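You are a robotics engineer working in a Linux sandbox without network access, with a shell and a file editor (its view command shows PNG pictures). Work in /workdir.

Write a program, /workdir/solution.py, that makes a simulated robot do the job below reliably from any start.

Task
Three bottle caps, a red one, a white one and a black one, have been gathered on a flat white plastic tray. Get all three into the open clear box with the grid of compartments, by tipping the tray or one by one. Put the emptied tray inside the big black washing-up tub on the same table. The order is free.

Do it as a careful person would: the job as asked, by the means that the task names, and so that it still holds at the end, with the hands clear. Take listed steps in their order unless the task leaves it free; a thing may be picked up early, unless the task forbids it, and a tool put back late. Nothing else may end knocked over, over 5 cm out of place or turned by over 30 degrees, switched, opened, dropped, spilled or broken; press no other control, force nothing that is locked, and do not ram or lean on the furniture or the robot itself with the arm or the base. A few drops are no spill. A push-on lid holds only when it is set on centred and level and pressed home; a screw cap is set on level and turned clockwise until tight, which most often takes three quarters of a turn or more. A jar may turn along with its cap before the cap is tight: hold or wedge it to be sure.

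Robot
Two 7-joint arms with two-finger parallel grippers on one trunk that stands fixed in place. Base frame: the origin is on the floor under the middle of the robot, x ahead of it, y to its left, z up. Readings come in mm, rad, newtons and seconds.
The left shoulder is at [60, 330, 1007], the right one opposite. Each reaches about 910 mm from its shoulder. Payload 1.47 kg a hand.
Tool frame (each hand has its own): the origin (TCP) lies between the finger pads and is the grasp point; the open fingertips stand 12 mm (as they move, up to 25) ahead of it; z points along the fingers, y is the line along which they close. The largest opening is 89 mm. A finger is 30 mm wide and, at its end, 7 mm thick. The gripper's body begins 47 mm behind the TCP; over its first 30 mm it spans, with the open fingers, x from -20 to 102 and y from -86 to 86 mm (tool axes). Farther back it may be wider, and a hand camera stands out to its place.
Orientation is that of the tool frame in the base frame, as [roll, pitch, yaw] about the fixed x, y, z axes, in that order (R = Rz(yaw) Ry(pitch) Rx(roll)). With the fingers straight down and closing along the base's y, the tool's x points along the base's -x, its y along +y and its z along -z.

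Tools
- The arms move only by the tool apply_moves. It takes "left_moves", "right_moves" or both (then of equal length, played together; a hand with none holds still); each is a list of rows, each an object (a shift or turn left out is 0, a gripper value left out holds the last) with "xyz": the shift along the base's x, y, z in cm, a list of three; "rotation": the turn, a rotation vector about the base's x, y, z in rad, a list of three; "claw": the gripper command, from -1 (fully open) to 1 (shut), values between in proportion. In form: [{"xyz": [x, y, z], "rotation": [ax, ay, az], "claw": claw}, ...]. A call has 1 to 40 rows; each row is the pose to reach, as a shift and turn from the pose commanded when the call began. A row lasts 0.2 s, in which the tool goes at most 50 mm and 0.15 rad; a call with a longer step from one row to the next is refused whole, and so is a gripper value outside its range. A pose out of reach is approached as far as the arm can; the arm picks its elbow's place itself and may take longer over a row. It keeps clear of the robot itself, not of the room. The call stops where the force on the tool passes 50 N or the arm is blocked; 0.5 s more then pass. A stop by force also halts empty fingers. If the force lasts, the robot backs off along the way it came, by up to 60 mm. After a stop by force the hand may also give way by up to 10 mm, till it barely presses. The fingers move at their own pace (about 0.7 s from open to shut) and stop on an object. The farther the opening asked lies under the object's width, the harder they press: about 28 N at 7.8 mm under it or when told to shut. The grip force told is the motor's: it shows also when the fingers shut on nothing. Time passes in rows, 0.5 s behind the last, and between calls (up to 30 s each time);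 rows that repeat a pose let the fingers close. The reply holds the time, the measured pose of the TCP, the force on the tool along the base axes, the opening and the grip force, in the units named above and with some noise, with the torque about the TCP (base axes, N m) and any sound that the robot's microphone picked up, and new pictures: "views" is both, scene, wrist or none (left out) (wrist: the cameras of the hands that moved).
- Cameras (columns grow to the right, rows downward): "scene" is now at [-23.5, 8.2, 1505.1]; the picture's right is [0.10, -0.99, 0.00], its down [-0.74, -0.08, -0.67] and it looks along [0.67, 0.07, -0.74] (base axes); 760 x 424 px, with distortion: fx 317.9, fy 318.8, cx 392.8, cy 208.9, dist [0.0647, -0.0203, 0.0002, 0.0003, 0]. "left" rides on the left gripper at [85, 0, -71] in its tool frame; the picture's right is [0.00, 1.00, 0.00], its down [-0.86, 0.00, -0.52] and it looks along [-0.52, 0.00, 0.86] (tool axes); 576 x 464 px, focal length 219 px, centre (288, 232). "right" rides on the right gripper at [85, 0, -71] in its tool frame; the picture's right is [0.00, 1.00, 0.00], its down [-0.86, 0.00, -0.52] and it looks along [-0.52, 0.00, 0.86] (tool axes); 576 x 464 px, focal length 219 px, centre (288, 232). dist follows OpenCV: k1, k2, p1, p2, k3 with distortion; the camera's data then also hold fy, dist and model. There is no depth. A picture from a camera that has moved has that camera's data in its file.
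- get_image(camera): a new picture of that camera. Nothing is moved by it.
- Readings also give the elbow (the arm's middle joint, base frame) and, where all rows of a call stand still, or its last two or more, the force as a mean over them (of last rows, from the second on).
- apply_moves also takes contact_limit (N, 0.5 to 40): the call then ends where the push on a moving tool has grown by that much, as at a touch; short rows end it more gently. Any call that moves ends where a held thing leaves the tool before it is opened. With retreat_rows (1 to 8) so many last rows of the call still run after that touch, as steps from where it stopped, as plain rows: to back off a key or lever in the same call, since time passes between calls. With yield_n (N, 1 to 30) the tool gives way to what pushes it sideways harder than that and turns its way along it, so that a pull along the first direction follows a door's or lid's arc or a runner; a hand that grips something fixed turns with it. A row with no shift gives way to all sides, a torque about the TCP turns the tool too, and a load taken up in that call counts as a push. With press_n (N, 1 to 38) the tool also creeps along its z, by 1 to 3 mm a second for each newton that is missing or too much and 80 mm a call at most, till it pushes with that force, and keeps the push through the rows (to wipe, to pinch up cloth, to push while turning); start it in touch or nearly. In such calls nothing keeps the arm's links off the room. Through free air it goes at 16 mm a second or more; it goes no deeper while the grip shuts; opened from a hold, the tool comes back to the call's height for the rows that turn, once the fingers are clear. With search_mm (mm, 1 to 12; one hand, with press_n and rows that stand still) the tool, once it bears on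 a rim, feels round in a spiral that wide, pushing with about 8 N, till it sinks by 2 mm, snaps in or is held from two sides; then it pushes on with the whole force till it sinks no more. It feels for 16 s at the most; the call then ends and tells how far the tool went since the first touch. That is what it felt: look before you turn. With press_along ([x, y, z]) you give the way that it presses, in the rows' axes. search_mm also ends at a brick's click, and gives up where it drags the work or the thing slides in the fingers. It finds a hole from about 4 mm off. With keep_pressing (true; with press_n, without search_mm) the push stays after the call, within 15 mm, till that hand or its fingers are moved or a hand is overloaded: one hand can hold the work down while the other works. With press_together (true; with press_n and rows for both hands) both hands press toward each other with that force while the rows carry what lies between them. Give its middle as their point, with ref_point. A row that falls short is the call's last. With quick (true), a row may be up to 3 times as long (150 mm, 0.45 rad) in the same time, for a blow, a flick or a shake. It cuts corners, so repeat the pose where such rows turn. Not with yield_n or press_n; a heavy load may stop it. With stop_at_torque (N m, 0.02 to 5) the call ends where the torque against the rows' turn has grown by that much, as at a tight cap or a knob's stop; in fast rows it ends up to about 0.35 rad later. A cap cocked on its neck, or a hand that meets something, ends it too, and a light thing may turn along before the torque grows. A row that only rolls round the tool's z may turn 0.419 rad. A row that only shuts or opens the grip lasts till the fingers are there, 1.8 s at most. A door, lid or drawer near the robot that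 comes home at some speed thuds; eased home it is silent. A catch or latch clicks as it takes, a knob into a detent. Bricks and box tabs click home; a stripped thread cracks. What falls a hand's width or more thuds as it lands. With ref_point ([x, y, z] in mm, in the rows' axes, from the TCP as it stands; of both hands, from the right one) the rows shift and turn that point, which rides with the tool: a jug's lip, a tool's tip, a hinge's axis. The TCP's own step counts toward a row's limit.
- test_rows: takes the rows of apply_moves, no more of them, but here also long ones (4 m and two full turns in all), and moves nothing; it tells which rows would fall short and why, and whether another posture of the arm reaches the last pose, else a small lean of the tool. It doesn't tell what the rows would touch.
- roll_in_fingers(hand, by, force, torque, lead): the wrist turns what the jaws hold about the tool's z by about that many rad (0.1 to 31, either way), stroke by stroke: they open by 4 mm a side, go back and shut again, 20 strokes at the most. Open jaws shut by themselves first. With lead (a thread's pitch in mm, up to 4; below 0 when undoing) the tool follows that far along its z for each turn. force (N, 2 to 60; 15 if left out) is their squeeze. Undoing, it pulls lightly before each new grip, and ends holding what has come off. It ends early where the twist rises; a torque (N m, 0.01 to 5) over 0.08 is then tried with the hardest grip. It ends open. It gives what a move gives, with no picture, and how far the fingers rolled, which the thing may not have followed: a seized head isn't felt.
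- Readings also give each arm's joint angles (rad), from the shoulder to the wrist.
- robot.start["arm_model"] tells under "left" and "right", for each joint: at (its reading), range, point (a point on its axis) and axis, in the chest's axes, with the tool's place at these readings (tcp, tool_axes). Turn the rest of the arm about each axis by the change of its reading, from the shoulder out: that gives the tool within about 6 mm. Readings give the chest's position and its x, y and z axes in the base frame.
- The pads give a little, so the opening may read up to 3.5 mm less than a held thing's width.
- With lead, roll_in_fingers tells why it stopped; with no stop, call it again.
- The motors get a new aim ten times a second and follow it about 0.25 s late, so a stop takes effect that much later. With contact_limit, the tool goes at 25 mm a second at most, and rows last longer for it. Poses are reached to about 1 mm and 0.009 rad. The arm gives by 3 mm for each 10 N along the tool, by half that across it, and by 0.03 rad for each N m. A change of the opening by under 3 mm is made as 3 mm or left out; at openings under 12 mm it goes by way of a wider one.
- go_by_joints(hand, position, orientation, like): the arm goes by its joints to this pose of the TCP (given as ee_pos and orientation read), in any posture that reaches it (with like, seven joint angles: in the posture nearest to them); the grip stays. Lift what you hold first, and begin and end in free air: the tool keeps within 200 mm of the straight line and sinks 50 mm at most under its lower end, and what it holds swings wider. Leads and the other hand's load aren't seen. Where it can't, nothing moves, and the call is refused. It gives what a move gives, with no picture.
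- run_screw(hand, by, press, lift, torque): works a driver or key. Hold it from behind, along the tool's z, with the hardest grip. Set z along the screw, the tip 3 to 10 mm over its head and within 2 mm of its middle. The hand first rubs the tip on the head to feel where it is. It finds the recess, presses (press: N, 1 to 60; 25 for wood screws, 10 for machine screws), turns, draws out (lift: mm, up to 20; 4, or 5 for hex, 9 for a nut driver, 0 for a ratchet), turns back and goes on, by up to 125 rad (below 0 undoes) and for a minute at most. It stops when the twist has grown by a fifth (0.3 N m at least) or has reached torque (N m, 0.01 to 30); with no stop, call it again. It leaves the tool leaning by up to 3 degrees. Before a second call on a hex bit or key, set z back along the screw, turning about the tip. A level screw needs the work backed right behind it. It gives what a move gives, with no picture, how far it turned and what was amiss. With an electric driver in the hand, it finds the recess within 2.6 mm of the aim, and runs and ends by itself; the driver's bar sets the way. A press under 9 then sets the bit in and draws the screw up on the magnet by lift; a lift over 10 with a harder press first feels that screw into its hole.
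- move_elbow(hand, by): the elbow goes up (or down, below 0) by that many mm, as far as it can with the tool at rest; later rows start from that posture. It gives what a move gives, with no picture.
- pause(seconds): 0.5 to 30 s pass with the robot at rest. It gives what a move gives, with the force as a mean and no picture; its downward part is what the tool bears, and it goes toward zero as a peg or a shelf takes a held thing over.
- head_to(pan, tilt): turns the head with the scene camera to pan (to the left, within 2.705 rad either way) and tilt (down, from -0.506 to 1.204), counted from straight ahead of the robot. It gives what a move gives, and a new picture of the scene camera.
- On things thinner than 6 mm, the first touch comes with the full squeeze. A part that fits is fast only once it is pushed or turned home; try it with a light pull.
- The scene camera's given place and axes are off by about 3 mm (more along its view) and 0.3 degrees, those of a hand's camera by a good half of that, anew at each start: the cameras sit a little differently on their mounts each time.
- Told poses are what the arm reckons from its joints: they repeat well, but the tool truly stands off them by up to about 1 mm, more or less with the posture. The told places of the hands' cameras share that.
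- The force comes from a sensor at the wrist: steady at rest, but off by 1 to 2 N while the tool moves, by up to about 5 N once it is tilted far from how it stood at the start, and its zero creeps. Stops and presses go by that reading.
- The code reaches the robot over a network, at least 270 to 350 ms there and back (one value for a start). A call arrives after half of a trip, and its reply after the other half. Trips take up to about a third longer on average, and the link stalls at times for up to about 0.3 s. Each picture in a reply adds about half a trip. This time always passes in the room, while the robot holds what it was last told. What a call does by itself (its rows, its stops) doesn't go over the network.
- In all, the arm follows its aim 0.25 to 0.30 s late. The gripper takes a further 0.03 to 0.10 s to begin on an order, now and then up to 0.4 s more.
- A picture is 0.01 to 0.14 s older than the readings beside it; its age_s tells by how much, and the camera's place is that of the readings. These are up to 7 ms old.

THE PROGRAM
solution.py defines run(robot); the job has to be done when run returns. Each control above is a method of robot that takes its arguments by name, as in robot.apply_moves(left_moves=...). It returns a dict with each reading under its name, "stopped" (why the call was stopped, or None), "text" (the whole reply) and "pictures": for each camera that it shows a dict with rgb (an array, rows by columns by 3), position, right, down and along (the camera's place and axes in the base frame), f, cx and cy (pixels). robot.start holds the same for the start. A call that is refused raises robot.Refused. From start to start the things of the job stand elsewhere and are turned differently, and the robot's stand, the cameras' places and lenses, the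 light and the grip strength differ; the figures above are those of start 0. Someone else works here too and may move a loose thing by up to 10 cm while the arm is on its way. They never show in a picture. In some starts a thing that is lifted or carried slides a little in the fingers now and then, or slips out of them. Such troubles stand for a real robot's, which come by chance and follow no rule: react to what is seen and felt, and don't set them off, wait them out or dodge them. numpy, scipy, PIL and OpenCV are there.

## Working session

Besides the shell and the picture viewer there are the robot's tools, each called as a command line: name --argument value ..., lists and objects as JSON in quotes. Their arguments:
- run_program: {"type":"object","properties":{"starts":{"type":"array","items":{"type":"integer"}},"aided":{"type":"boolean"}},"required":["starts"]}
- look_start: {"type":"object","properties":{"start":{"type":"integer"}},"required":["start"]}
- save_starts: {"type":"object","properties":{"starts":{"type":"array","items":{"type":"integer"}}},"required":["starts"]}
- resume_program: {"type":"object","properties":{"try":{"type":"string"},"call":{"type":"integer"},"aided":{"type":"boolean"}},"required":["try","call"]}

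Start 0 reads:
t: 0.0
left_ee_pos: [385.2, 70.1, 1221.6]
left_orientation: [3.141, 0.0, 3.141]
left_wrist_force: [0.0, 0.0, 0.0]
left_ft_torque: [0.0, 0.0, 0.0]
left_width: 88.8
left_grasp_force: 0.1
left_joint angles: [0.588, -0.077, 0.08, 1.379, 0.005, 1.838, -2.473]
left_elbow: [83.0, 310.0, 1303.1]
right_ee_pos: [329.0, -211.6, 1149.1]
right_orientation: [-3.14, 0.0, -3.138]
right_wrist_force: [0.0, 0.0, 0.0]
right_ft_torque: [0.0, 0.0, 0.0]
right_width: 88.8
right_grasp_force: 0.0
right_joint angles: [1.194, -0.681, -0.461, 2.019, -0.29, 1.744, -2.37]
right_elbow: [27.1, -476.1, 1263.9]
chest position: [0.0, 0.2, 1007.1]
chest axes: [[1.0, -0.0002, 0.0], [0.0002, 1.0, 0.0], [0.0, 0.0, 1.0]]
head pan, tilt: [0.105, 0.834]
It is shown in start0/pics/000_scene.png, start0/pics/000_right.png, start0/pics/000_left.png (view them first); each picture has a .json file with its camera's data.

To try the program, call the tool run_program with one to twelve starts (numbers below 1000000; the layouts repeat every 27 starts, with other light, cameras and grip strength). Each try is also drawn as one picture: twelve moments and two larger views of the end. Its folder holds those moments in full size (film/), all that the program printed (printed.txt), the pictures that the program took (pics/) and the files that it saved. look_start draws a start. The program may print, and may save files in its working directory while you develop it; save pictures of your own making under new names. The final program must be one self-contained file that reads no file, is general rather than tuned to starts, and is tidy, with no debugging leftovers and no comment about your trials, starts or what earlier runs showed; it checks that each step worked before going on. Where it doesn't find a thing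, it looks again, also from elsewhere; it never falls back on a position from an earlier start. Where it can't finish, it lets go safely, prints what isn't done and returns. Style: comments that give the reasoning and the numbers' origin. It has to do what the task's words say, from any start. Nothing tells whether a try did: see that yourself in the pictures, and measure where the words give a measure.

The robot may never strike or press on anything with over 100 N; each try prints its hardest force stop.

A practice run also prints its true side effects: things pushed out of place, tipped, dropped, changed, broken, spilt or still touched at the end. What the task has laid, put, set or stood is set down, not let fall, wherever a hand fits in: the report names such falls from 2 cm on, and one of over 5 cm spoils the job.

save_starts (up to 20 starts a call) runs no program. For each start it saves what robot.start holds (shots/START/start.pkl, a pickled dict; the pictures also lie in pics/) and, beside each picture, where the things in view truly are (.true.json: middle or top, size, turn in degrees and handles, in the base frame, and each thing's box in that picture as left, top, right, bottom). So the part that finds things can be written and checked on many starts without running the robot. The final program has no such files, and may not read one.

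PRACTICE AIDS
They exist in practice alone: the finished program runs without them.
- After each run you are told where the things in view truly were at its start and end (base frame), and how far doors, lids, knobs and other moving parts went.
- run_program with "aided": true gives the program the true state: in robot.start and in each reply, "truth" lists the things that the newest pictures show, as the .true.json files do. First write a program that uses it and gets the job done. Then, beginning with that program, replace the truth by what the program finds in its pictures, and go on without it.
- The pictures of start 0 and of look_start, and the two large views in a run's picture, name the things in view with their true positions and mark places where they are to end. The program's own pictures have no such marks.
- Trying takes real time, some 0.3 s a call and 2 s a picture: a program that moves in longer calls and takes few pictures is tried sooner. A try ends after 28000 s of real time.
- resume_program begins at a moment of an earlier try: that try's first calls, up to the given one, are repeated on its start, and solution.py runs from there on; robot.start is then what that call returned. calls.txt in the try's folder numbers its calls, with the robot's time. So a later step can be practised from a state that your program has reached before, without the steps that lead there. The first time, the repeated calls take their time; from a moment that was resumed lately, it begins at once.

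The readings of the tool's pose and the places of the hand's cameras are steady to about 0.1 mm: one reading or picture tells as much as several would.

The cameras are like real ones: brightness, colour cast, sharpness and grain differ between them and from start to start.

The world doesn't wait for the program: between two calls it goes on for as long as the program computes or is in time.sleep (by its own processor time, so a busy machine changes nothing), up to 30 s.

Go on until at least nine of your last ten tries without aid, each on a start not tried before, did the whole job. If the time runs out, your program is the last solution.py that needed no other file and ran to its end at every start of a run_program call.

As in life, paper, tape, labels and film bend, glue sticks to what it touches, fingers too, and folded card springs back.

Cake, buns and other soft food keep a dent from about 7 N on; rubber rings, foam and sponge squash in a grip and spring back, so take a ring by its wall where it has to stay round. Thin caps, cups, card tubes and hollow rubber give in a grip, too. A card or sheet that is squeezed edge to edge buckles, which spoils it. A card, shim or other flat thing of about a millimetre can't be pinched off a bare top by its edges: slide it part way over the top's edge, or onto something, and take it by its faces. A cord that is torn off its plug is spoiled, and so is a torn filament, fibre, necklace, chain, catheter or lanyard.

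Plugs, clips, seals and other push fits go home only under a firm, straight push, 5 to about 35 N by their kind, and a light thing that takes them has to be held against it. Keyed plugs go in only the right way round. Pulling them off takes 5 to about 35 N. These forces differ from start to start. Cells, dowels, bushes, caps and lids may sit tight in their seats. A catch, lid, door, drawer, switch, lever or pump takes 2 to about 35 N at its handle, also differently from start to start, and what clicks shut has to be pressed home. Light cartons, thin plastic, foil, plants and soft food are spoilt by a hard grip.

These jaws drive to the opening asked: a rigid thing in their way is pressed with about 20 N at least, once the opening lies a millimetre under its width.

```bash
cd /workdir; ls -laR . | head -50; cat start0/pics/*.json; nproc; python3 -c "import cv2, scipy, numpy; print(cv2.__version__, scipy.__version__, numpy.__version__)"; pip list 2>/dev/null
```

```text
.:
total 16
drwxr-xr-x  4 agent agent 4096 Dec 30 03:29 .
drwxr-xr-x 22 root  root  4096 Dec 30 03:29 ..
drwxr-xr-x  2 agent agent 4096 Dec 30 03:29 pics
drwxr-xr-x  3 agent agent 4096 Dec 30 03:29 start0

./pics:
total 8
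drwxr-xr-x 2 agent agent 4096 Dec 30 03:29 .
drwxr-xr-x 4 agent agent 4096 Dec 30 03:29 ..

./start0:
total 12
drwxr-xr-x 3 agent agent 4096 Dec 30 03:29 .
drwxr-xr-x 4 agent agent 4096 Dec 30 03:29 ..
drwxr-xr-x 2 agent agent 4096 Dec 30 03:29 pics

./start0/pics:
total 1300
drwxr-xr-x 2 agent agent   4096 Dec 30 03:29 .
drwxr-xr-x 3 agent agent   4096 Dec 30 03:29 ..
-rw-r--r-- 1 agent agent    192 Jan  1  1970 000_left.json
-rw-r--r-- 1 agent agent 444140 Jan  1  1970 000_left.png
-rw-r--r-- 1 agent agent    194 Jan  1  1970 000_right.json
-rw-r--r-- 1 agent agent 360500 Jan  1  1970 000_right.png
-rw-r--r-- 1 agent agent    270 Jan  1  1970 000_scene.json
-rw-r--r-- 1 agent agent 498705 Jan  1  1970 000_scene.png
{"position": [299.9, 69.5, 1292.7], "right": [0.0015, 1.0, -0.0015], "down": [0.8554, -0.0005, 0.518], "along": [0.518, -0.0021, -0.8554], "f": 218.7, "cx": 288.0, "cy": 232.0, "age_s": 0.023}{"position": [242.5, -211.6, 1219.8], "right": [-0.003, 1.0, -0.0033], "down": [0.8552, 0.0042, 0.5182], "along": [0.5182, -0.0013, -0.8553], "f": 218.7, "cx": 288.0, "cy": 232.0, "age_s": 0.05}{"position": [-23.5, 8.2, 1505.1], "right": [0.1038, -0.9946, 0.0], "down": [-0.737, -0.0769, -0.6714], "along": [0.6678, 0.0697, -0.741], "f": 317.9, "cx": 392.8, "cy": 208.9, "fy": 318.8, "dist": [0.0647, -0.0203, 0.0002, 0.0003, 0], "model": "radial", "age_s": 0.052}2
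4.12.0 1.16.1 2.3.5
```

View /workdir/start0/pics/000_scene.png

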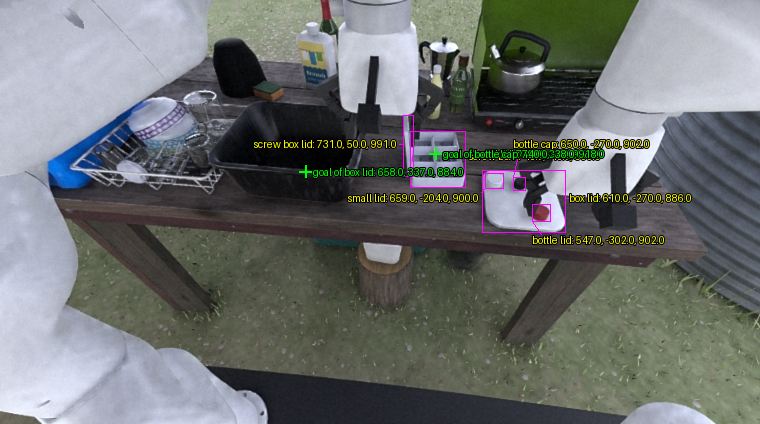

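View /workdir/start0/pics/000_right.png

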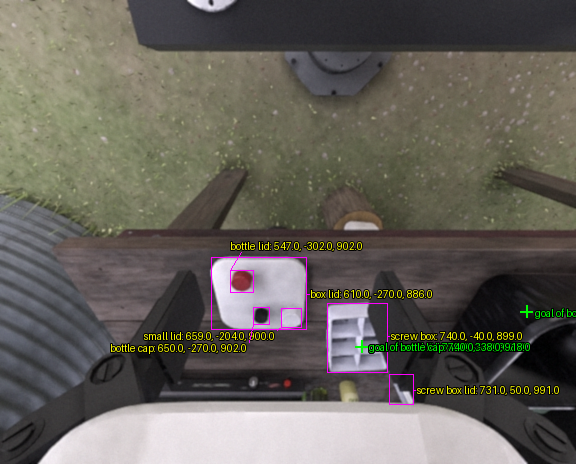

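View /workdir/start0/pics/000_left.png

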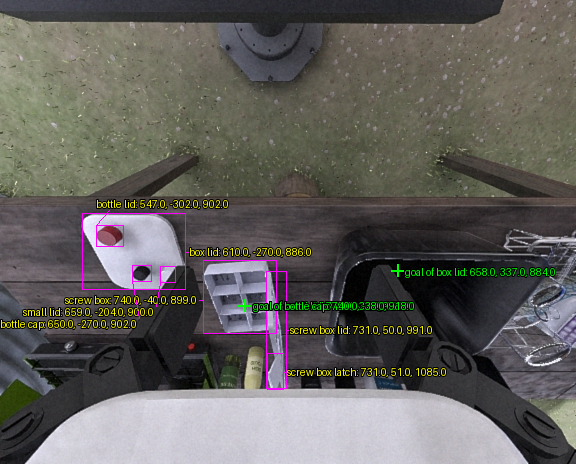

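save_starts --starts '[0,1,2,3,4,5,6,7,8,9,10,11,12,13,14,15,16,17,18,19]'

```text
shots/0: start.pkl, pics/000_scene.true.json, pics/000_right.true.json, pics/000_left.true.json
shots/1: start.pkl, pics/000_scene.true.json, pics/000_right.true.json, pics/000_left.true.json
shots/2: start.pkl, pics/000_scene.true.json, pics/000_right.true.json, pics/000_left.true.json
shots/3: start.pkl, pics/000_scene.true.json, pics/000_right.true.json, pics/000_left.true.json
shots/4: start.pkl, pics/000_scene.true.json, pics/000_right.true.json, pics/000_left.true.json
shots/5: start.pkl, pics/000_scene.true.json, pics/000_right.true.json, pics/000_left.true.json
shots/6: start.pkl, pics/000_scene.true.json, pics/000_right.true.json, pics/000_left.true.json
shots/7: start.pkl, pics/000_scene.true.json, pics/000_right.true.json, pics/000_left.true.json
shots/8: start.pkl, pics/000_scene.true.json, pics/000_right.true.json, pics/000_left.true.json
shots/9: start.pkl, pics/000_scene.true.json, pics/000_right.true.json, pics/000_left.true.json
shots/10: start.pkl, pics/000_scene.true.json, pics/000_right.true.json, pics/000_left.true.json
shots/11: start.pkl, pics/000_scene.true.json, pics/000_right.true.json, pics/000_left.true.json
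shots/12: start.pkl, pics/000_scene.true.json, pics/000_right.true.json, pics/000_left.true.json
shots/13: start.pkl, pics/000_scene.true.json, pics/000_right.true.json, pics/000_left.true.json
shots/14: start.pkl, pics/000_scene.true.json, pics/000_right.true.json, pics/000_left.true.json
shots/15: start.pkl, pics/000_scene.true.json, pics/000_right.true.json, pics/000_left.true.json
shots/16: start.pkl, pics/000_scene.true.json, pics/000_right.true.json, pics/000_left.true.json
shots/17: start.pkl, pics/000_scene.true.json, pics/000_right.true.json, pics/000_left.true.json
shots/18: start.pkl, pics/000_scene.true.json, pics/000_right.true.json, pics/000_left.true.json
shots/19: start.pkl, pics/000_scene.true.json, pics/000_right.true.json, pics/000_left.true.json
```

```bash
cd /workdir; ls -R shots/0; cat shots/0/pics/000_scene.true.json; echo; cat shots/0/pics/000_left.true.json; python3 -c "
import pickle
d=pickle.load(open('shots/0/start.pkl','rb'))
for k,v in d.items():
    if k!='pictures': print(k,':',v)
for k,v in d['pictures'].items(): print(k,{a:(b if a!='rgb' else b.shape) for a,b in v.items()})
"
```

```text
shots/0:
pics
start.pkl

shots/0/pics:
000_left.json
000_left.png
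000_left.true.json
000_right.json
000_right.png
000_right.true.json
000_scene.json
000_scene.png
000_scene.true.json
{"time_s": 0.0, "things": [{"name": "bottle lid", "centre": [547.0, -302.0, 902.0], "size": [42.0, 42.0, 20.0], "yaw": 88.0, "tilt": 0, "foot_top_z": [892.0, 912.0], "box": [532, 204, 550, 221]}, {"name": "screw box", "centre": [740.0, -40.0, 899.0], "size": [215.0, 149.0, 38.0], "yaw": 6.0, "tilt": 0, "foot_top_z": [880.0, 918.0], "box": [410, 131, 465, 187]}, {"name": "small lid", "centre": [659.0, -204.0, 900.0], "size": [46.0, 46.0, 16.0], "yaw": 162.0, "tilt": 0, "foot_top_z": [892.0, 908.0], "box": [485, 173, 503, 188]}, {"name": "bottle cap", "centre": [650.0, -270.0, 902.0], "size": [32.0, 32.0, 20.0], "yaw": -90.0, "tilt": 0, "foot_top_z": [892.0, 912.0], "box": [513, 177, 525, 190]}, {"name": "box lid", "centre": [610.0, -270.0, 886.0], "size": [184.0, 204.0, 12.0], "yaw": -90.0, "tilt": 0, "foot_top_z": [880.0, 892.0], "box": [482, 170, 565, 232]}, {"name": "wash tub", "top": [658.0, 337.0, 884.0], "size": [292.0, 229.0], "yaw": -91.0}, {"name": "screw box latch", "centre": [731.0, 51.0, 1085.0], "handles": [[732.0, 46.0, 1097.0]], "moves": "turns", "axis": [-1.0, -0.1, 0.0], "pivot": [731.0, 56.0, 1067.0], "now": 62.0, "shut_open": [0.0, 100.0]}, {"name": "screw box lid", "centre": [731.0, 50.0, 991.0], "handles": [[731.0, 55.0, 1063.0]], "moves": "turns", "axis": [-1.0, -0.1, 0.0], "pivot": [733.0, 35.0, 918.0], "now": 96.0, "shut_open": [0.0, 100.0], "box": [403, 115, 413, 176]}]}
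{"time_s": 0.0, "things": [{"name": "bottle lid", "centre": [547.0, -302.0, 902.0], "size": [42.0, 42.0, 20.0], "yaw": 88.0, "tilt": 0, "foot_top_z": [892.0, 912.0], "box": [96, 225, 123, 246]}, {"name": "screw box", "centre": [740.0, -40.0, 899.0], "size": [215.0, 149.0, 38.0], "yaw": 6.0, "tilt": 0, "foot_top_z": [880.0, 918.0], "box": [203, 260, 276, 333]}, {"name": "small lid", "centre": [659.0, -204.0, 900.0], "size": [46.0, 46.0, 16.0], "yaw": 162.0, "tilt": 0, "foot_top_z": [892.0, 908.0], "box": [160, 266, 175, 282]}, {"name": "bottle cap", "centre": [650.0, -270.0, 902.0], "size": [32.0, 32.0, 20.0], "yaw": -90.0, "tilt": 0, "foot_top_z": [892.0, 912.0], "box": [132, 265, 151, 281]}, {"name": "box lid", "centre": [610.0, -270.0, 886.0], "size": [184.0, 204.0, 12.0], "yaw": -90.0, "tilt": 0, "foot_top_z": [880.0, 892.0], "box": [82, 213, 185, 289]}, {"name": "wash tub", "top": [658.0, 337.0, 884.0], "size": [292.0, 229.0], "yaw": -91.0}, {"name": "screw box latch", "centre": [731.0, 51.0, 1085.0], "handles": [[732.0, 46.0, 1097.0]], "moves": "turns", "axis": [-1.0, -0.1, 0.0], "pivot": [731.0, 56.0, 1067.0], "now": 62.0, "shut_open": [0.0, 100.0], "box": [267, 353, 283, 389]}, {"name": "screw box lid", "centre": [731.0, 50.0, 991.0], "handles": [[731.0, 55.0, 1063.0]], "moves": "turns", "axis": [-1.0, -0.1, 0.0], "pivot": [733.0, 35.0, 918.0], "now": 96.0, "shut_open": [0.0, 100.0], "box": [266, 271, 286, 388]}]}stopped : None
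text : t: 0.0
left_ee_pos: [385.2, 70.1, 1221.6]
left_orientation: [3.141, 0.0, 3.141]
left_wrist_force: [0.0, 0.0, 0.0]
left_ft_torque: [0.0, 0.0, 0.0]
left_width: 88.8
left_grasp_force: 0.1
left_joint angles: [0.588, -0.077, 0.08, 1.379, 0.005, 1.838, -2.473]
left_elbow: [83.0, 310.0, 1303.1]
right_ee_pos: [329.0, -211.6, 1149.1]
right_orientation: [-3.14, 0.0, -3.138]
right_wrist_force: [0.0, 0.0, 0.0]
right_ft_torque: [0.0, 0.0, 0.0]
right_width: 88.8
right_grasp_force: 0.0
right_joint angles: [1.194, -0.681, -0.461, 2.019, -0.29, 1.744, -2.37]
right_elbow: [27.1, -476.1, 1263.9]
chest position: [0.0, 0.2, 1007.1]
chest axes: [[1.0, -0.0002, 0.0], [0.0002, 1.0, 0.0], [0.0, 0.0, 1.0]]
head pan, tilt: [0.105, 0.834]
t : 0.0
left_ee_pos : [385.2, 70.1, 1221.6]
left_orientation : [3.141, 0.0, 3.141]
left_wrist_force : [0.0, 0.0, 0.0]
left_ft_torque : [0.0, 0.0, 0.0]
left_width : 88.8
left_grasp_force : 0.1
left_joint angles : [0.588, -0.077, 0.08, 1.379, 0.005, 1.838, -2.473]
left_elbow : [83.0, 310.0, 1303.1]
right_ee_pos : [329.0, -211.6, 1149.1]
right_orientation : [-3.14, 0.0, -3.138]
right_wrist_force : [0.0, 0.0, 0.0]
right_ft_torque : [0.0, 0.0, 0.0]
right_width : 88.8
right_grasp_force : 0.0
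right_joint angles : [1.194, -0.681, -0.461, 2.019, -0.29, 1.744, -2.37]
right_elbow : [27.1, -476.1, 1263.9]
chest position : [0.0, 0.2, 1007.1]
chest axes : [[1.0, -0.0002, 0.0], [0.0002, 1.0, 0.0], [0.0, 0.0, 1.0]]
head pan, tilt : [0.105, 0.834]
arm_model : {'left': {'at': [0.58765, -0.07627, 0.08011, 1.37933, 0.00611, 1.83783, -2.47261], 'range': [[-3.05433, 3.05433], [-2.02458, 2.05949], [-3.05433, 3.05433], [-0.05236, 3.15905], [-3.05433, 3.05433], [-1.65806, 3.10669], [-3.05433, 3.05433]], 'point': [[60.0, 330.0, 0.0], [60.0, 330.0, 0.0], [41.4, 342.4, 292.1], [82.5, 309.9, 296.1], [325.2, 117.3, 461.4], [325.2, 117.3, 461.4], [384.9, 70.2, 364.4]], 'axis': [[0.0, 0.0, -1.0], [0.5545, 0.8322, 0.0], [0.0634, -0.0422, -0.9971], [0.6191, 0.7853, 0.0061], [-0.7564, 0.5984, -0.2643], [0.6204, 0.7843, 0.0002], [-0.0005, 0.0001, 1.0]], 'slides': [False, False, False, False, False, False, False], 'tcp': [385.0, 70.2, 214.6], 'tool_axes': [[-1.0, 0.0001, -0.0005], [0.0001, 1.0, -0.0001], [0.0005, -0.0001, -1.0]]}, 'right': {'at': [1.19468, -0.68033, -0.46077, 2.0197, -0.2899, 1.74289, -2.37033], 'range': [[-3.05433, 3.05433], [-2.02458, 2.05949], [-3.05433, 3.05433], [-0.05236, 3.15905], [-3.05433, 3.05433], [-1.65806, 3.10669], [-3.05433, 3.05433]], 'point': [[60.0, -330.0, 0.0], [60.0, -330.0, 0.0], [-7.7, -501.4, 227.8], [27.4, -476.0, 257.4], [274.7, -264.2, 388.9], [274.7, -264.2, 388.9], [329.1, -211.2, 291.8]], 'axis': [[0.0, 0.0, 1.0], [-0.9301, 0.3674, 0.0], [-0.2311, -0.585, 0.7774], [-0.706, 0.6506, 0.2797], [0.7034, 0.6902, 0.1701], [-0.7001, 0.714, -0.0021], [0.0007, -0.0023, -1.0]], 'slides': [False, False, False, False, False, False, False], 'tcp': [329.2, -211.5, 142.0], 'tool_axes': [[-1.0, -0.0042, -0.0007], [-0.0042, 1.0, -0.0023], [0.0007, -0.0023, -1.0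]]}}
scene {'position': array([ -23.5,    8.2, 1505.1]), 'right': array([ 0.1038, -0.9946,  0.    ]), 'down': array([-0.737 , -0.0769, -0.6714]), 'along': array([ 0.6678,  0.0697, -0.741 ]), 'f': 317.9, 'cx': 392.8, 'cy': 208.9, 'fy': 318.8, 'dist': array([ 0.0647, -0.0203,  0.0002,  0.0003,  0.    ]), 'model': 'radial', 'age_s': 0.052, 'rgb': (424, 760, 3)}
right {'position': array([ 242.5, -211.6, 1219.8]), 'right': array([-0.003 ,  1.    , -0.0033]), 'down': array([0.8552, 0.0042, 0.5182]), 'along': array([ 0.5182, -0.0013, -0.8553]), 'f': 218.7, 'cx': 288.0, 'cy': 232.0, 'age_s': 0.05, 'rgb': (464, 576, 3)}
left {'position': array([ 299.9,   69.5, 1292.7]), 'right': array([ 0.0015,  1.    , -0.0015]), 'down': array([ 8.554e-01, -5.000e-04,  5.180e-01]), 'along': array([ 0.518 , -0.0021, -0.8554]), 'f': 218.7, 'cx': 288.0, 'cy': 232.0, 'age_s': 0.023, 'rgb': (464, 576, 3)}
```

save_starts --starts '[20,21,22,23,24,25,26]'

```text
shots/20: start.pkl, pics/000_scene.true.json, pics/000_right.true.json, pics/000_left.true.json
shots/21: start.pkl, pics/000_scene.true.json, pics/000_right.true.json, pics/000_left.true.json
shots/22: start.pkl, pics/000_scene.true.json, pics/000_right.true.json, pics/000_left.true.json
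shots/23: start.pkl, pics/000_scene.true.json, pics/000_right.true.json, pics/000_left.true.json
shots/24: start.pkl, pics/000_scene.true.json, pics/000_right.true.json, pics/000_left.true.json
shots/25: start.pkl, pics/000_scene.true.json, pics/000_right.true.json, pics/000_left.true.json
shots/26: start.pkl, pics/000_scene.true.json, pics/000_right.true.json, pics/000_left.true.json
```

```bash
cd /workdir; cat > tab.py <<'E'
import json,pickle,glob,sys
for s in range(27):
    T={}
    for c in ('scene','left','right'):
        for t in json.load(open(f'shots/{s}/pics/000_{c}.true.json'))['things']:
            T.setdefault(t['name'],t)
    d=pickle.load(open(f'shots/{s}/start.pkl','rb'))
    print(s,'L',d['left_ee_pos'],'R',d['right_ee_pos'],'head',d['head pan, tilt'],'chest',d['chest position'], 'cam',d['pictures']['scene']['position'],d['pictures']['scene']['f'],d['pictures']['left']['f'])
    for n,t in sorted(T.items()):
        print('    ',n,t.get('centre',t.get('top')),t.get('size'),t.get('yaw'),t.get('tilt'),t.get('foot_top_z'),t.get('now'))
E
python3 tab.py
```

```text
0 L [385.2, 70.1, 1221.6] R [329.0, -211.6, 1149.1] head [0.105, 0.834] chest [0.0, 0.2, 1007.1] cam [ -23.5    8.2 1505.1] 317.9 218.7
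     bottle cap [650.0, -270.0, 902.0] [32.0, 32.0, 20.0] -90.0 0 [892.0, 912.0] None
     bottle lid [547.0, -302.0, 902.0] [42.0, 42.0, 20.0] 88.0 0 [892.0, 912.0] None
     box lid [610.0, -270.0, 886.0] [184.0, 204.0, 12.0] -90.0 0 [880.0, 892.0] None
     screw box [740.0, -40.0, 899.0] [215.0, 149.0, 38.0] 6.0 0 [880.0, 918.0] None
     screw box latch [731.0, 51.0, 1085.0] None None None None 62.0
     screw box lid [731.0, 50.0, 991.0] None None None None 96.0
     small lid [659.0, -204.0, 900.0] [46.0, 46.0, 16.0] 162.0 0 [892.0, 908.0] None
     wash tub [658.0, 337.0, 884.0] [292.0, 229.0] -91.0 None None None
1 L [382.3, 83.1, 1219.7] R [335.3, -202.4, 1238.8] head [0.215, 0.705] chest [-0.1, 0.1, 1007.0] cam [ -19.2   18.  1515.7] 257.4 218.7
     bottle cap [650.0, -220.0, 902.0] [32.0, 32.0, 20.0] -90.0 0 [892.0, 912.0] None
     bottle lid [556.0, -192.0, 902.0] [42.0, 42.0, 20.0] -88.0 0 [892.0, 912.0] None
     box lid [610.0, -220.0, 886.0] [184.0, 204.0, 12.0] -90.0 0 [880.0, 892.0] None
     screw box [620.0, 44.0, 899.0] [215.0, 149.0, 38.0] 51.0 0 [880.0, 918.0] None
     screw box latch [549.0, 102.0, 1085.0] None None None None 62.0
     screw box lid [550.0, 101.0, 991.0] None None None None 96.0
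     small lid [540.0, -283.0, 900.0] [46.0, 46.0, 16.0] 91.0 0 [892.0, 908.0] None
     wash tub [658.0, 387.0, 884.0] [292.0, 229.0] -91.0 None None None
2 L [375.0, 112.4, 1178.4] R [338.9, -195.9, 1214.8] head [0.002, 0.609] chest [0.2, 0.2, 1006.9] cam [-1.3800e+01  2.0000e-01  1.5241e+03] 323.3 218.7
     bottle cap [650.0, -270.0, 902.0] [32.0, 32.0, 20.0] -90.0 0 [892.0, 912.0] None
     bottle lid [543.0, -222.0, 902.0] [42.0, 42.0, 20.0] -81.0 0 [892.0, 912.0] None
     box lid [610.0, -270.0, 886.0] [184.0, 204.0, 12.0] -90.0 0 [880.0, 892.0] None
     screw box [655.0, -4.0, 899.0] [215.0, 149.0, 38.0] -89.0 0 [880.0, 918.0] None
     screw box latch [747.0, -2.0, 1085.0] None None None None 62.0
     screw box lid [745.0, -2.0, 991.0] None None None None 96.0
     small lid [593.0, -345.0, 900.0] [46.0, 46.0, 16.0] 88.0 0 [892.0, 908.0] None
     wash tub [658.0, 337.0, 884.0] [292.0, 229.0] -91.0 None None None
     washing-up tub [658.0, 337.0, 947.0] [360.0, 297.0, 135.0] -91.0 0 [880.0, 1015.0] None
3 L [315.0, 58.7, 1228.8] R [370.8, -275.5, 1139.2] head [0.22, 0.609] chest [-0.0, -0.1, 1007.0] cam [ -16.    19.2 1524. ] 256.7 218.7
     bottle cap [650.0, -270.0, 902.0] [32.0, 32.0, 20.0] -90.0 0 [892.0, 912.0] None
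     bottle lid [583.0, -207.0, 902.0] [42.0, 42.0, 20.0] 57.0 0 [892.0, 912.0] None
     box lid [610.0, -270.0, 886.0] [184.0, 204.0, 12.0] -90.0 0 [880.0, 892.0] None
     screw box [699.0, 6.0, 899.0] [215.0, 149.0, 38.0] -90.0 0 [880.0, 918.0] None
     small lid [559.0, -304.0, 900.0] [46.0, 46.0, 16.0] -43.0 0 [892.0, 908.0] None
     wash tub [658.0, 337.0, 884.0] [292.0, 229.0] -91.0 None None None
4 L [378.4, 98.6, 1147.3] R [346.2, -184.3, 1218.7] head [0.075, 0.618] chest [0.1, -0.0, 1007.1] cam [ -14.4    6.6 1523.4] 278.4 218.7
     bottle cap [650.0, -220.0, 902.0] [32.0, 32.0, 20.0] -90.0 0 [892.0, 912.0] None
     bottle lid [593.0, -149.0, 902.0] [42.0, 42.0, 20.0] 2.0 0 [892.0, 912.0] None
     box lid [610.0, -220.0, 886.0] [184.0, 204.0, 12.0] -90.0 0 [880.0, 892.0] None
     screw box [652.0, 37.0, 899.0] [215.0, 149.0, 38.0] 120.0 0 [880.0, 918.0] None
     screw box latch [572.0, -9.0, 1085.0] None None None None 62.0
     screw box lid [574.0, -8.0, 991.0] None None None None 96.0
     small lid [664.0, -292.0, 900.0] [46.0, 46.0, 16.0] 103.0 0 [892.0, 908.0] None
     wash tub [658.0, 387.0, 884.0] [292.0, 229.0] -91.0 None None None
5 L [380.2, 94.0, 1218.4] R [298.9, -253.4, 1198.5] head [-0.063, 0.911] chest [-0.0, 0.1, 1006.9] cam [ -27.3   -4.7 1499.2] 265.6 218.7
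     bottle cap [600.0, -270.0, 902.0] [32.0, 32.0, 20.0] -90.0 0 [892.0, 912.0] None
     bottle lid [588.0, -200.0, 902.0] [42.0, 42.0, 20.0] -9.0 0 [892.0, 912.0] None
     box lid [560.0, -270.0, 886.0] [184.0, 204.0, 12.0] -90.0 0 [880.0, 892.0] None
     screw box [542.0, 19.0, 899.0] [215.0, 149.0, 38.0] 26.0 0 [880.0, 918.0] None
     screw box latch [501.0, 101.0, 1085.0] None None None None 62.0
     screw box lid [502.0, 100.0, 991.0] None None None None 96.0
     small lid [539.0, -330.0, 900.0] [46.0, 46.0, 16.0] 147.0 0 [892.0, 908.0] None
     wash tub [608.0, 337.0, 884.0] [292.0, 229.0] -91.0 None None None
     washing-up tub [608.0, 337.0, 947.0] [360.0, 297.0, 135.0] -91.0 0 [880.0, 1015.0] None
     wood screw [500.0, -49.0, 887.0] [10.0, 10.0, 31.0] 137.0 83 [879.0, 895.0] None
6 L [383.5, 79.4, 1196.8] R [279.7, -665.1, 1132.1] head [0.176, 0.661] chest [0.0, 0.0, 1007.0] cam [ -16.    15.4 1518.8] 341.2 218.7
     bottle cap [700.0, -320.0, 902.0] [32.0, 32.0, 20.0] -90.0 0 [892.0, 912.0] None
     bottle lid [599.0, -267.0, 902.0] [42.0, 42.0, 20.0] 53.0 0 [892.0, 912.0] None
     box lid [660.0, -320.0, 886.0] [184.0, 204.0, 12.0] -90.0 0 [880.0, 892.0] None
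     screw box [665.0, -10.0, 899.0] [215.0, 149.0, 38.0] -1.0 0 [880.0, 918.0] None
     screw box latch [667.0, 81.0, 1085.0] None None None None 62.0
     screw box lid [667.0, 80.0, 991.0] None None None None 96.0
     small lid [613.0, -340.0, 900.0] [46.0, 46.0, 16.0] -99.0 0 [892.0, 908.0] None
7 L [372.6, 119.4, 1215.4] R [326.8, -215.6, 1223.0] head [-0.131, 0.719] chest [-0.1, 0.1, 1006.9] cam [ -18.6  -10.9 1514.5] 310.4 218.7
     bottle cap [700.0, -270.0, 902.0] [32.0, 32.0, 20.0] -90.0 0 [892.0, 912.0] None
     bottle lid [728.0, -214.0, 902.0] [42.0, 42.0, 20.0] 2.0 0 [892.0, 912.0] None
     box lid [660.0, -270.0, 886.0] [184.0, 204.0, 12.0] -90.0 0 [880.0, 892.0] None
     screw box [787.0, -13.0, 899.0] [215.0, 149.0, 38.0] -149.0 0 [880.0, 918.0] None
     small lid [740.0, -336.0, 900.0] [46.0, 46.0, 16.0] -169.0 0 [892.0, 908.0] None
8 L [318.6, 34.0, 1151.1] R [267.0, -672.9, 1156.7] head [0.073, 0.62] chest [0.0, 0.0, 1006.8] cam [ -14.5    6.4 1523. ] 309.6 218.7
     bottle cap [650.0, -320.0, 902.0] [32.0, 32.0, 20.0] -90.0 0 [892.0, 912.0] None
     bottle lid [537.0, -268.0, 902.0] [42.0, 42.0, 20.0] -179.0 0 [892.0, 912.0] None
     box lid [610.0, -320.0, 886.0] [184.0, 204.0, 12.0] -90.0 0 [880.0, 892.0] None
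     screw box [684.0, -90.0, 899.0] [215.0, 149.0, 38.0] -6.0 0 [880.0, 918.0] None
     screw box lid [694.0, -1.0, 991.0] None None None None 96.0
     small lid [662.0, -374.0, 900.0] [46.0, 46.0, 16.0] 173.0 0 [892.0, 908.0] None
     wash tub [658.0, 287.0, 884.0] [292.0, 229.0] -91.0 None None None
9 L [376.8, 106.7, 1150.6] R [316.3, -230.2, 1178.2] head [0.279, 1.004] chest [-0.1, 0.1, 1007.1] cam [ -35.2   19.1 1492.6] 270.8 218.7
     bottle cap [600.0, -270.0, 902.0] [32.0, 32.0, 20.0] -90.0 0 [892.0, 912.0] None
     bottle lid [527.0, -202.0, 902.0] [42.0, 42.0, 20.0] 170.0 0 [892.0, 912.0] None
     box lid [560.0, -270.0, 886.0] [184.0, 204.0, 12.0] -90.0 0 [880.0, 892.0] None
     screw box [601.0, -27.0, 899.0] [215.0, 149.0, 38.0] 35.0 0 [880.0, 918.0] None
     screw box latch [548.0, 48.0, 1085.0] None None None None 62.0
     screw box lid [549.0, 47.0, 991.0] None None None None 96.0
     small lid [625.0, -203.0, 900.0] [46.0, 46.0, 16.0] -53.0 0 [892.0, 908.0] None
     wash tub [608.0, 337.0, 884.0] [292.0, 229.0] -91.0 None None None
     washing-up tub [608.0, 337.0, 947.0] [360.0, 297.0, 135.0] -91.0 0 [880.0, 1015.0] None
10 L [390.6, 29.6, 1184.8] R [301.3, -250.4, 1182.9] head [-0.141, 0.817] chest [0.1, 0.0, 1007.0] cam [ -23.1  -11.3 1506.4] 305.7 218.7
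     bottle cap [700.0, -370.0, 902.0] [32.0, 32.0, 20.0] -90.0 0 [892.0, 912.0] None
     bottle lid [744.0, -309.0, 902.0] [42.0, 42.0, 20.0] 106.0 0 [892.0, 912.0] None
     box lid [660.0, -370.0, 886.0] [184.0, 204.0, 12.0] -90.0 0 [880.0, 892.0] None
     screw box [754.0, -130.0, 899.0] [215.0, 149.0, 38.0] -59.0 0 [880.0, 918.0] None
     small lid [587.0, -374.0, 900.0] [46.0, 46.0, 16.0] 52.0 0 [892.0, 908.0] None
11 L [391.4, 17.6, 1167.6] R [395.1, -471.5, 1216.6] head [-0.22, 0.901] chest [0.0, -0.0, 1007.1] cam [ -28.4  -16.5 1499.9] 316.9 218.7
     bottle cap [600.0, -420.0, 902.0] [32.0, 32.0, 20.0] -90.0 0 [892.0, 912.0] None
     bottle lid [508.0, -363.0, 902.0] [42.0, 42.0, 20.0] 55.0 0 [892.0, 912.0] None
     box lid [560.0, -420.0, 886.0] [184.0, 204.0, 12.0] -90.0 0 [880.0, 892.0] None
     screw box [674.0, -194.0, 899.0] [215.0, 149.0, 38.0] 98.0 0 [880.0, 918.0] None
     screw box latch [583.0, -206.0, 1085.0] None None None None 62.0
     screw box lid [585.0, -206.0, 991.0] None None None None 96.0
     small lid [569.0, -481.0, 900.0] [46.0, 46.0, 16.0] 22.0 0 [892.0, 908.0] None
     wash tub [608.0, 187.0, 884.0] [292.0, 229.0] -91.0 None None None
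     washing-up tub [608.0, 187.0, 947.0] [360.0, 297.0, 135.0] -91.0 0 [880.0, 1015.0] None
12 L [386.9, 59.8, 1227.3] R [301.7, -249.5, 1186.7] head [0.194, 0.726] chest [0.0, 0.1, 1007.0] cam [ -19.7   16.1 1513.9] 262.5 218.7
     bottle cap [750.0, -370.0, 902.0] [32.0, 32.0, 20.0] -90.0 0 [892.0, 912.0] None
     bottle lid [638.0, -329.0, 902.0] [42.0, 42.0, 20.0] -104.0 0 [892.0, 912.0] None
     box lid [710.0, -370.0, 886.0] [184.0, 204.0, 12.0] -90.0 0 [880.0, 892.0] None
     screw box [745.0, -121.0, 899.0] [215.0, 149.0, 38.0] -123.0 0 [880.0, 918.0] None
     small lid [640.0, -431.0, 900.0] [46.0, 46.0, 16.0] 54.0 0 [892.0, 908.0] None
13 L [391.4, 8.0, 1182.7] R [292.3, -261.6, 1212.4] head [-0.096, 0.7] chest [-0.0, -0.2, 1007.1] cam [ -17.5   -8.2 1516.1] 340.1 218.7
     bottle cap [700.0, -420.0, 902.0] [32.0, 32.0, 20.0] -90.0 0 [892.0, 912.0] None
     bottle lid [681.0, -350.0, 902.0] [42.0, 42.0, 20.0] 138.0 0 [892.0, 912.0] None
     box lid [660.0, -420.0, 886.0] [184.0, 204.0, 12.0] -90.0 0 [880.0, 892.0] None
     screw box [779.0, -191.0, 899.0] [215.0, 149.0, 38.0] 27.0 0 [880.0, 918.0] None
     screw box latch [738.0, -109.0, 1085.0] None None None None 62.0
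     screw box lid [738.0, -110.0, 991.0] None None None None 96.0
     small lid [627.0, -486.0, 900.0] [46.0, 46.0, 16.0] 147.0 0 [892.0, 908.0] None
     washing-up tub [708.0, 187.0, 947.0] [360.0, 297.0, 135.0] -91.0 0 [880.0, 1015.0] None
14 L [314.6, 61.3, 1238.7] R [313.9, -233.5, 1213.9] head [0.084, 0.911] chest [-0.1, -0.1, 1007.0] cam [ -27.3    6.2 1499.2] 339.2 218.7
     bottle cap [700.0, -320.0, 902.0] [32.0, 32.0, 20.0] -90.0 0 [892.0, 912.0] None
     bottle lid [679.0, -248.0, 902.0] [42.0, 42.0, 20.0] 121.0 0 [892.0, 912.0] None
     box lid [660.0, -320.0, 886.0] [184.0, 204.0, 12.0] -90.0 0 [880.0, 892.0] None
     screw box [677.0, -64.0, 899.0] [215.0, 149.0, 38.0] -155.0 0 [880.0, 918.0] None
     screw box latch [716.0, -147.0, 1085.0] None None None None 62.0
     small lid [656.0, -387.0, 900.0] [46.0, 46.0, 16.0] 109.0 0 [892.0, 908.0] None
15 L [383.1, 82.5, 1210.5] R [265.2, -673.9, 1186.1] head [-0.162, 0.675] chest [-0.3, -0.1, 1007.2] cam [ -17.3  -13.9 1518.3] 331.7 218.7
     bottle cap [700.0, -320.0, 902.0] [32.0, 32.0, 20.0] -90.0 0 [892.0, 912.0] None
     bottle lid [718.0, -391.0, 902.0] [42.0, 42.0, 20.0] -139.0 0 [892.0, 912.0] None
     box lid [660.0, -320.0, 886.0] [184.0, 204.0, 12.0] -90.0 0 [880.0, 892.0] None
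     screw box [763.0, -90.0, 899.0] [215.0, 149.0, 38.0] 34.0 0 [880.0, 918.0] None
     screw box latch [712.0, -13.0, 1085.0] None None None None 62.0
     screw box lid [713.0, -15.0, 991.0] None None None None 96.0
     small lid [611.0, -380.0, 900.0] [46.0, 46.0, 16.0] -88.0 0 [892.0, 908.0] None
     wash tub [708.0, 287.0, 884.0] [292.0, 229.0] -91.0 None None None
16 L [388.3, 51.3, 1182.1] R [377.5, -435.7, 1212.3] head [-0.175, 0.614] chest [-0.0, 0.1, 1007.1] cam [ -15.4  -15.3 1523.5] 313.8 218.7
     bottle cap [600.0, -370.0, 902.0] [32.0, 32.0, 20.0] -90.0 0 [892.0, 912.0] None
     bottle lid [509.0, -417.0, 902.0] [42.0, 42.0, 20.0] 135.0 0 [892.0, 912.0] None
     box lid [560.0, -370.0, 886.0] [184.0, 204.0, 12.0] -90.0 0 [880.0, 892.0] None
     screw box [615.0, -91.0, 899.0] [215.0, 149.0, 38.0] -9.0 0 [880.0, 918.0] None
     screw box latch [629.0, -1.0, 1085.0] None None None None 62.0
     screw box lid [629.0, -2.0, 991.0] None None None None 96.0
     small lid [606.0, -303.0, 900.0] [46.0, 46.0, 16.0] -44.0 0 [892.0, 908.0] None
     wash tub [608.0, 237.0, 884.0] [292.0, 229.0] -91.0 None None None
     washing-up tub [608.0, 237.0, 947.0] [360.0, 297.0, 135.0] -91.0 0 [880.0, 1015.0] None
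     wood screw [536.0, -106.0, 887.0] [10.0, 10.0, 31.0] 60.0 83 [879.0, 895.0] None
17 L [318.6, 27.2, 1229.9] R [327.5, -326.2, 1185.7] head [0.031, 0.716] chest [-0.1, 0.0, 1007.2] cam [ -17.8    2.7 1514.8] 281.0 218.7
     bottle cap [650.0, -370.0, 902.0] [32.0, 32.0, 20.0] -90.0 0 [892.0, 912.0] None
     bottle lid [539.0, -329.0, 902.0] [42.0, 42.0, 20.0] 41.0 0 [892.0, 912.0] None
     box lid [610.0, -370.0, 886.0] [184.0, 204.0, 12.0] -90.0 0 [880.0, 892.0] None
     screw box [688.0, -167.0, 899.0] [215.0, 149.0, 38.0] -7.0 0 [880.0, 918.0] None
     screw box latch [698.0, -76.0, 1085.0] None None None None 62.0
     small lid [594.0, -433.0, 900.0] [46.0, 46.0, 16.0] -97.0 0 [892.0, 908.0] None
     wash tub [658.0, 237.0, 884.0] [292.0, 229.0] -91.0 None None None
18 L [391.5, 13.4, 1167.5] R [373.2, -377.0, 1210.1] head [-0.234, 0.894] chest [0.0, 0.2, 1006.9] cam [ -28.2  -17.6 1500.5] 325.3 218.7
     bottle cap [700.0, -370.0, 902.0] [32.0, 32.0, 20.0] -90.0 0 [892.0, 912.0] None
     bottle lid [696.0, -444.0, 902.0] [42.0, 42.0, 20.0] -78.0 0 [892.0, 912.0] None
     box lid [660.0, -370.0, 886.0] [184.0, 204.0, 12.0] -90.0 0 [880.0, 892.0] None
     screw box [710.0, -109.0, 899.0] [215.0, 149.0, 38.0] 35.0 0 [880.0, 918.0] None
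     screw box latch [658.0, -34.0, 1085.0] None None None None 62.0
     screw box lid [659.0, -35.0, 991.0] None None None None 96.0
     small lid [707.0, -305.0, 900.0] [46.0, 46.0, 16.0] 154.0 0 [892.0, 908.0] None
19 L [320.1, -23.4, 1190.6] R [230.7, -692.7, 1183.2] head [0.009, 0.588] chest [0.1, 0.0, 1007.0] cam [-1.3300e+01  8.0000e-01  1.5259e+03] 282.1 218.7
     bottle cap [700.0, -420.0, 902.0] [32.0, 32.0, 20.0] -90.0 0 [892.0, 912.0] None
     bottle lid [676.0, -365.0, 902.0] [42.0, 42.0, 20.0] -101.0 0 [892.0, 912.0] None
     box lid [660.0, -420.0, 886.0] [184.0, 204.0, 12.0] -90.0 0 [880.0, 892.0] None
     screw box [719.0, -180.0, 899.0] [215.0, 149.0, 38.0] -166.0 0 [880.0, 918.0] None
     small lid [614.0, -432.0, 900.0] [46.0, 46.0, 16.0] -22.0 0 [892.0, 908.0] None
20 L [386.5, 62.0, 1131.5] R [354.5, -297.6, 1143.2] head [-0.073, 0.887] chest [0.1, 0.2, 1007.0] cam [ -25.9   -5.6 1501. ] 343.9 218.7
     bottle cap [700.0, -320.0, 902.0] [32.0, 32.0, 20.0] -90.0 0 [892.0, 912.0] None
     bottle lid [599.0, -340.0, 902.0] [42.0, 42.0, 20.0] 41.0 0 [892.0, 912.0] None
     box lid [660.0, -320.0, 886.0] [184.0, 204.0, 12.0] -90.0 0 [880.0, 892.0] None
     screw box [623.0, -37.0, 899.0] [215.0, 149.0, 38.0] 75.0 0 [880.0, 918.0] None
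     screw box latch [534.0, -14.0, 1085.0] None None None None 62.0
     screw box lid [536.0, -14.0, 991.0] None None None None 96.0
     small lid [732.0, -251.0, 900.0] [46.0, 46.0, 16.0] -155.0 0 [892.0, 908.0] None
     washing-up tub [708.0, 287.0, 947.0] [360.0, 297.0, 135.0] -91.0 0 [880.0, 1015.0] None
21 L [377.4, 103.8, 1222.5] R [412.4, -316.4, 1132.1] head [-0.141, 0.6] chest [0.1, -0.1, 1007.2] cam [ -14.5  -12.4 1524.7] 315.8 218.7
     bottle cap [750.0, -270.0, 902.0] [32.0, 32.0, 20.0] -90.0 0 [892.0, 912.0] None
     bottle lid [657.0, -234.0, 902.0] [42.0, 42.0, 20.0] -169.0 0 [892.0, 912.0] None
     box lid [710.0, -270.0, 886.0] [184.0, 204.0, 12.0] -90.0 0 [880.0, 892.0] None
     screw box [772.0, 31.0, 899.0] [215.0, 149.0, 38.0] -165.0 0 [880.0, 918.0] None
     small lid [662.0, -325.0, 900.0] [46.0, 46.0, 16.0] -14.0 0 [892.0, 908.0] None
22 L [390.2, -32.0, 1109.2] R [390.4, -404.9, 1201.7] head [-0.267, 0.784] chest [0.0, 0.0, 1007.0] cam [ -23.5  -21.5 1509.2] 291.3 218.7
     bottle cap [700.0, -420.0, 902.0] [32.0, 32.0, 20.0] -90.0 0 [892.0, 912.0] None
     bottle lid [720.0, -475.0, 902.0] [42.0, 42.0, 20.0] 84.0 0 [892.0, 912.0] None
     box lid [660.0, -420.0, 886.0] [184.0, 204.0, 12.0] -90.0 0 [880.0, 892.0] None
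     screw box [784.0, -144.0, 899.0] [215.0, 149.0, 38.0] 155.0 0 [880.0, 918.0] None
     screw box latch [745.0, -227.0, 1085.0] None None None None 62.0
     screw box lid [746.0, -226.0, 991.0] None None None None 96.0
     small lid [631.0, -445.0, 900.0] [46.0, 46.0, 16.0] 121.0 0 [892.0, 908.0] None
     washing-up tub [708.0, 187.0, 947.0] [360.0, 297.0, 135.0] -91.0 0 [880.0, 1015.0] None
23 L [318.3, 34.3, 1209.0] R [334.4, -203.6, 1192.4] head [-0.068, 0.569] chest [0.0, -0.0, 1007.2] cam [ -13.    -6.1 1527.5] 260.1 218.7
     bottle cap [700.0, -270.0, 902.0] [32.0, 32.0, 20.0] -90.0 0 [892.0, 912.0] None
     bottle lid [594.0, -233.0, 902.0] [42.0, 42.0, 20.0] 159.0 0 [892.0, 912.0] None
     box lid [660.0, -270.0, 886.0] [184.0, 204.0, 12.0] -90.0 0 [880.0, 892.0] None
     screw box [678.0, -33.0, 899.0] [215.0, 149.0, 38.0] -164.0 0 [880.0, 918.0] None
     screw box latch [703.0, -121.0, 1085.0] None None None None 62.0
     screw box lid [703.0, -120.0, 991.0] None None None None 96.0
     small lid [619.0, -318.0, 900.0] [46.0, 46.0, 16.0] 112.0 0 [892.0, 908.0] None
24 L [379.8, 96.1, 1231.5] R [328.0, -213.6, 1208.0] head [0.079, 0.815] chest [0.0, -0.1, 1006.9] cam [ -22.3    6.3 1506.6] 299.4 218.7
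     bottle cap [600.0, -270.0, 902.0] [32.0, 32.0, 20.0] -90.0 0 [892.0, 912.0] None
     bottle lid [508.0, -202.0, 902.0] [42.0, 42.0, 20.0] 54.0 0 [892.0, 912.0] None
     box lid [560.0, -270.0, 886.0] [184.0, 204.0, 12.0] -90.0 0 [880.0, 892.0] None
     screw box [675.0, -53.0, 899.0] [215.0, 149.0, 38.0] 177.0 0 [880.0, 918.0] None
     screw box latch [670.0, -145.0, 1085.0] None None None None 62.0
     screw box lid [670.0, -143.0, 991.0] None None None None 96.0
     small lid [500.0, -343.0, 900.0] [46.0, 46.0, 16.0] 76.0 0 [892.0, 908.0] None
     wash tub [608.0, 337.0, 884.0] [292.0, 229.0] -91.0 None None None
     washing-up tub [608.0, 337.0, 947.0] [360.0, 297.0, 135.0] -91.0 0 [880.0, 1015.0] None
25 L [381.5, 88.0, 1148.9] R [305.2, -245.2, 1238.5] head [-0.077, 0.845] chest [0.0, -0.0, 1006.8] cam [ -23.7   -6.  1504.3] 297.6 218.7
     bottle cap [700.0, -320.0, 902.0] [32.0, 32.0, 20.0] -90.0 0 [892.0, 912.0] None
     bottle lid [601.0, -259.0, 902.0] [42.0, 42.0, 20.0] 83.0 0 [892.0, 912.0] None
     box lid [660.0, -320.0, 886.0] [184.0, 204.0, 12.0] -90.0 0 [880.0, 892.0] None
     screw box [775.0, -34.0, 899.0] [215.0, 149.0, 38.0] -102.0 0 [880.0, 918.0] None
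     small lid [738.0, -388.0, 900.0] [46.0, 46.0, 16.0] 90.0 0 [892.0, 908.0] None
     washing-up tub [708.0, 287.0, 947.0] [360.0, 297.0, 135.0] -91.0 0 [880.0, 1015.0] None
26 L [316.9, 46.3, 1141.6] R [296.9, -255.3, 1219.2] head [-0.019, 0.927] chest [-0.0, -0.1, 1007.0] cam [ -27.9   -1.5 1498.1] 265.4 218.7
     bottle cap [700.0, -320.0, 902.0] [32.0, 32.0, 20.0] -90.0 0 [892.0, 912.0] None
     bottle lid [588.0, -294.0, 902.0] [42.0, 42.0, 20.0] -142.0 0 [892.0, 912.0] None
     box lid [660.0, -320.0, 886.0] [184.0, 204.0, 12.0] -90.0 0 [880.0, 892.0] None
     screw box [740.0, -72.0, 899.0] [215.0, 149.0, 38.0] 156.0 0 [880.0, 918.0] None
     screw box latch [703.0, -156.0, 1085.0] None None None None 62.0
     small lid [597.0, -376.0, 900.0] [46.0, 46.0, 16.0] -53.0 0 [892.0, 908.0] None
```

```bash
cd /workdir; cat > mont.py <<'E'
import pickle,numpy as np,cv2
for k in range(3):
    ims=[]
    for s in range(9*k,9*k+9):
        d=pickle.load(open(f'shots/{s}/start.pkl','rb'))
        im=d['pictures']['scene']['rgb'][:,:,::-1].copy()
        cv2.putText(im,str(s),(10,30),0,1,(0,0,255),2)
        ims.append(im)
    cv2.imwrite(f'pics/m{k}.png',np.vstack([np.hstack(ims[i*3:i*3+3]) for i in range(3)]))
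E
python3 mont.py
```

```text
(no output)
```

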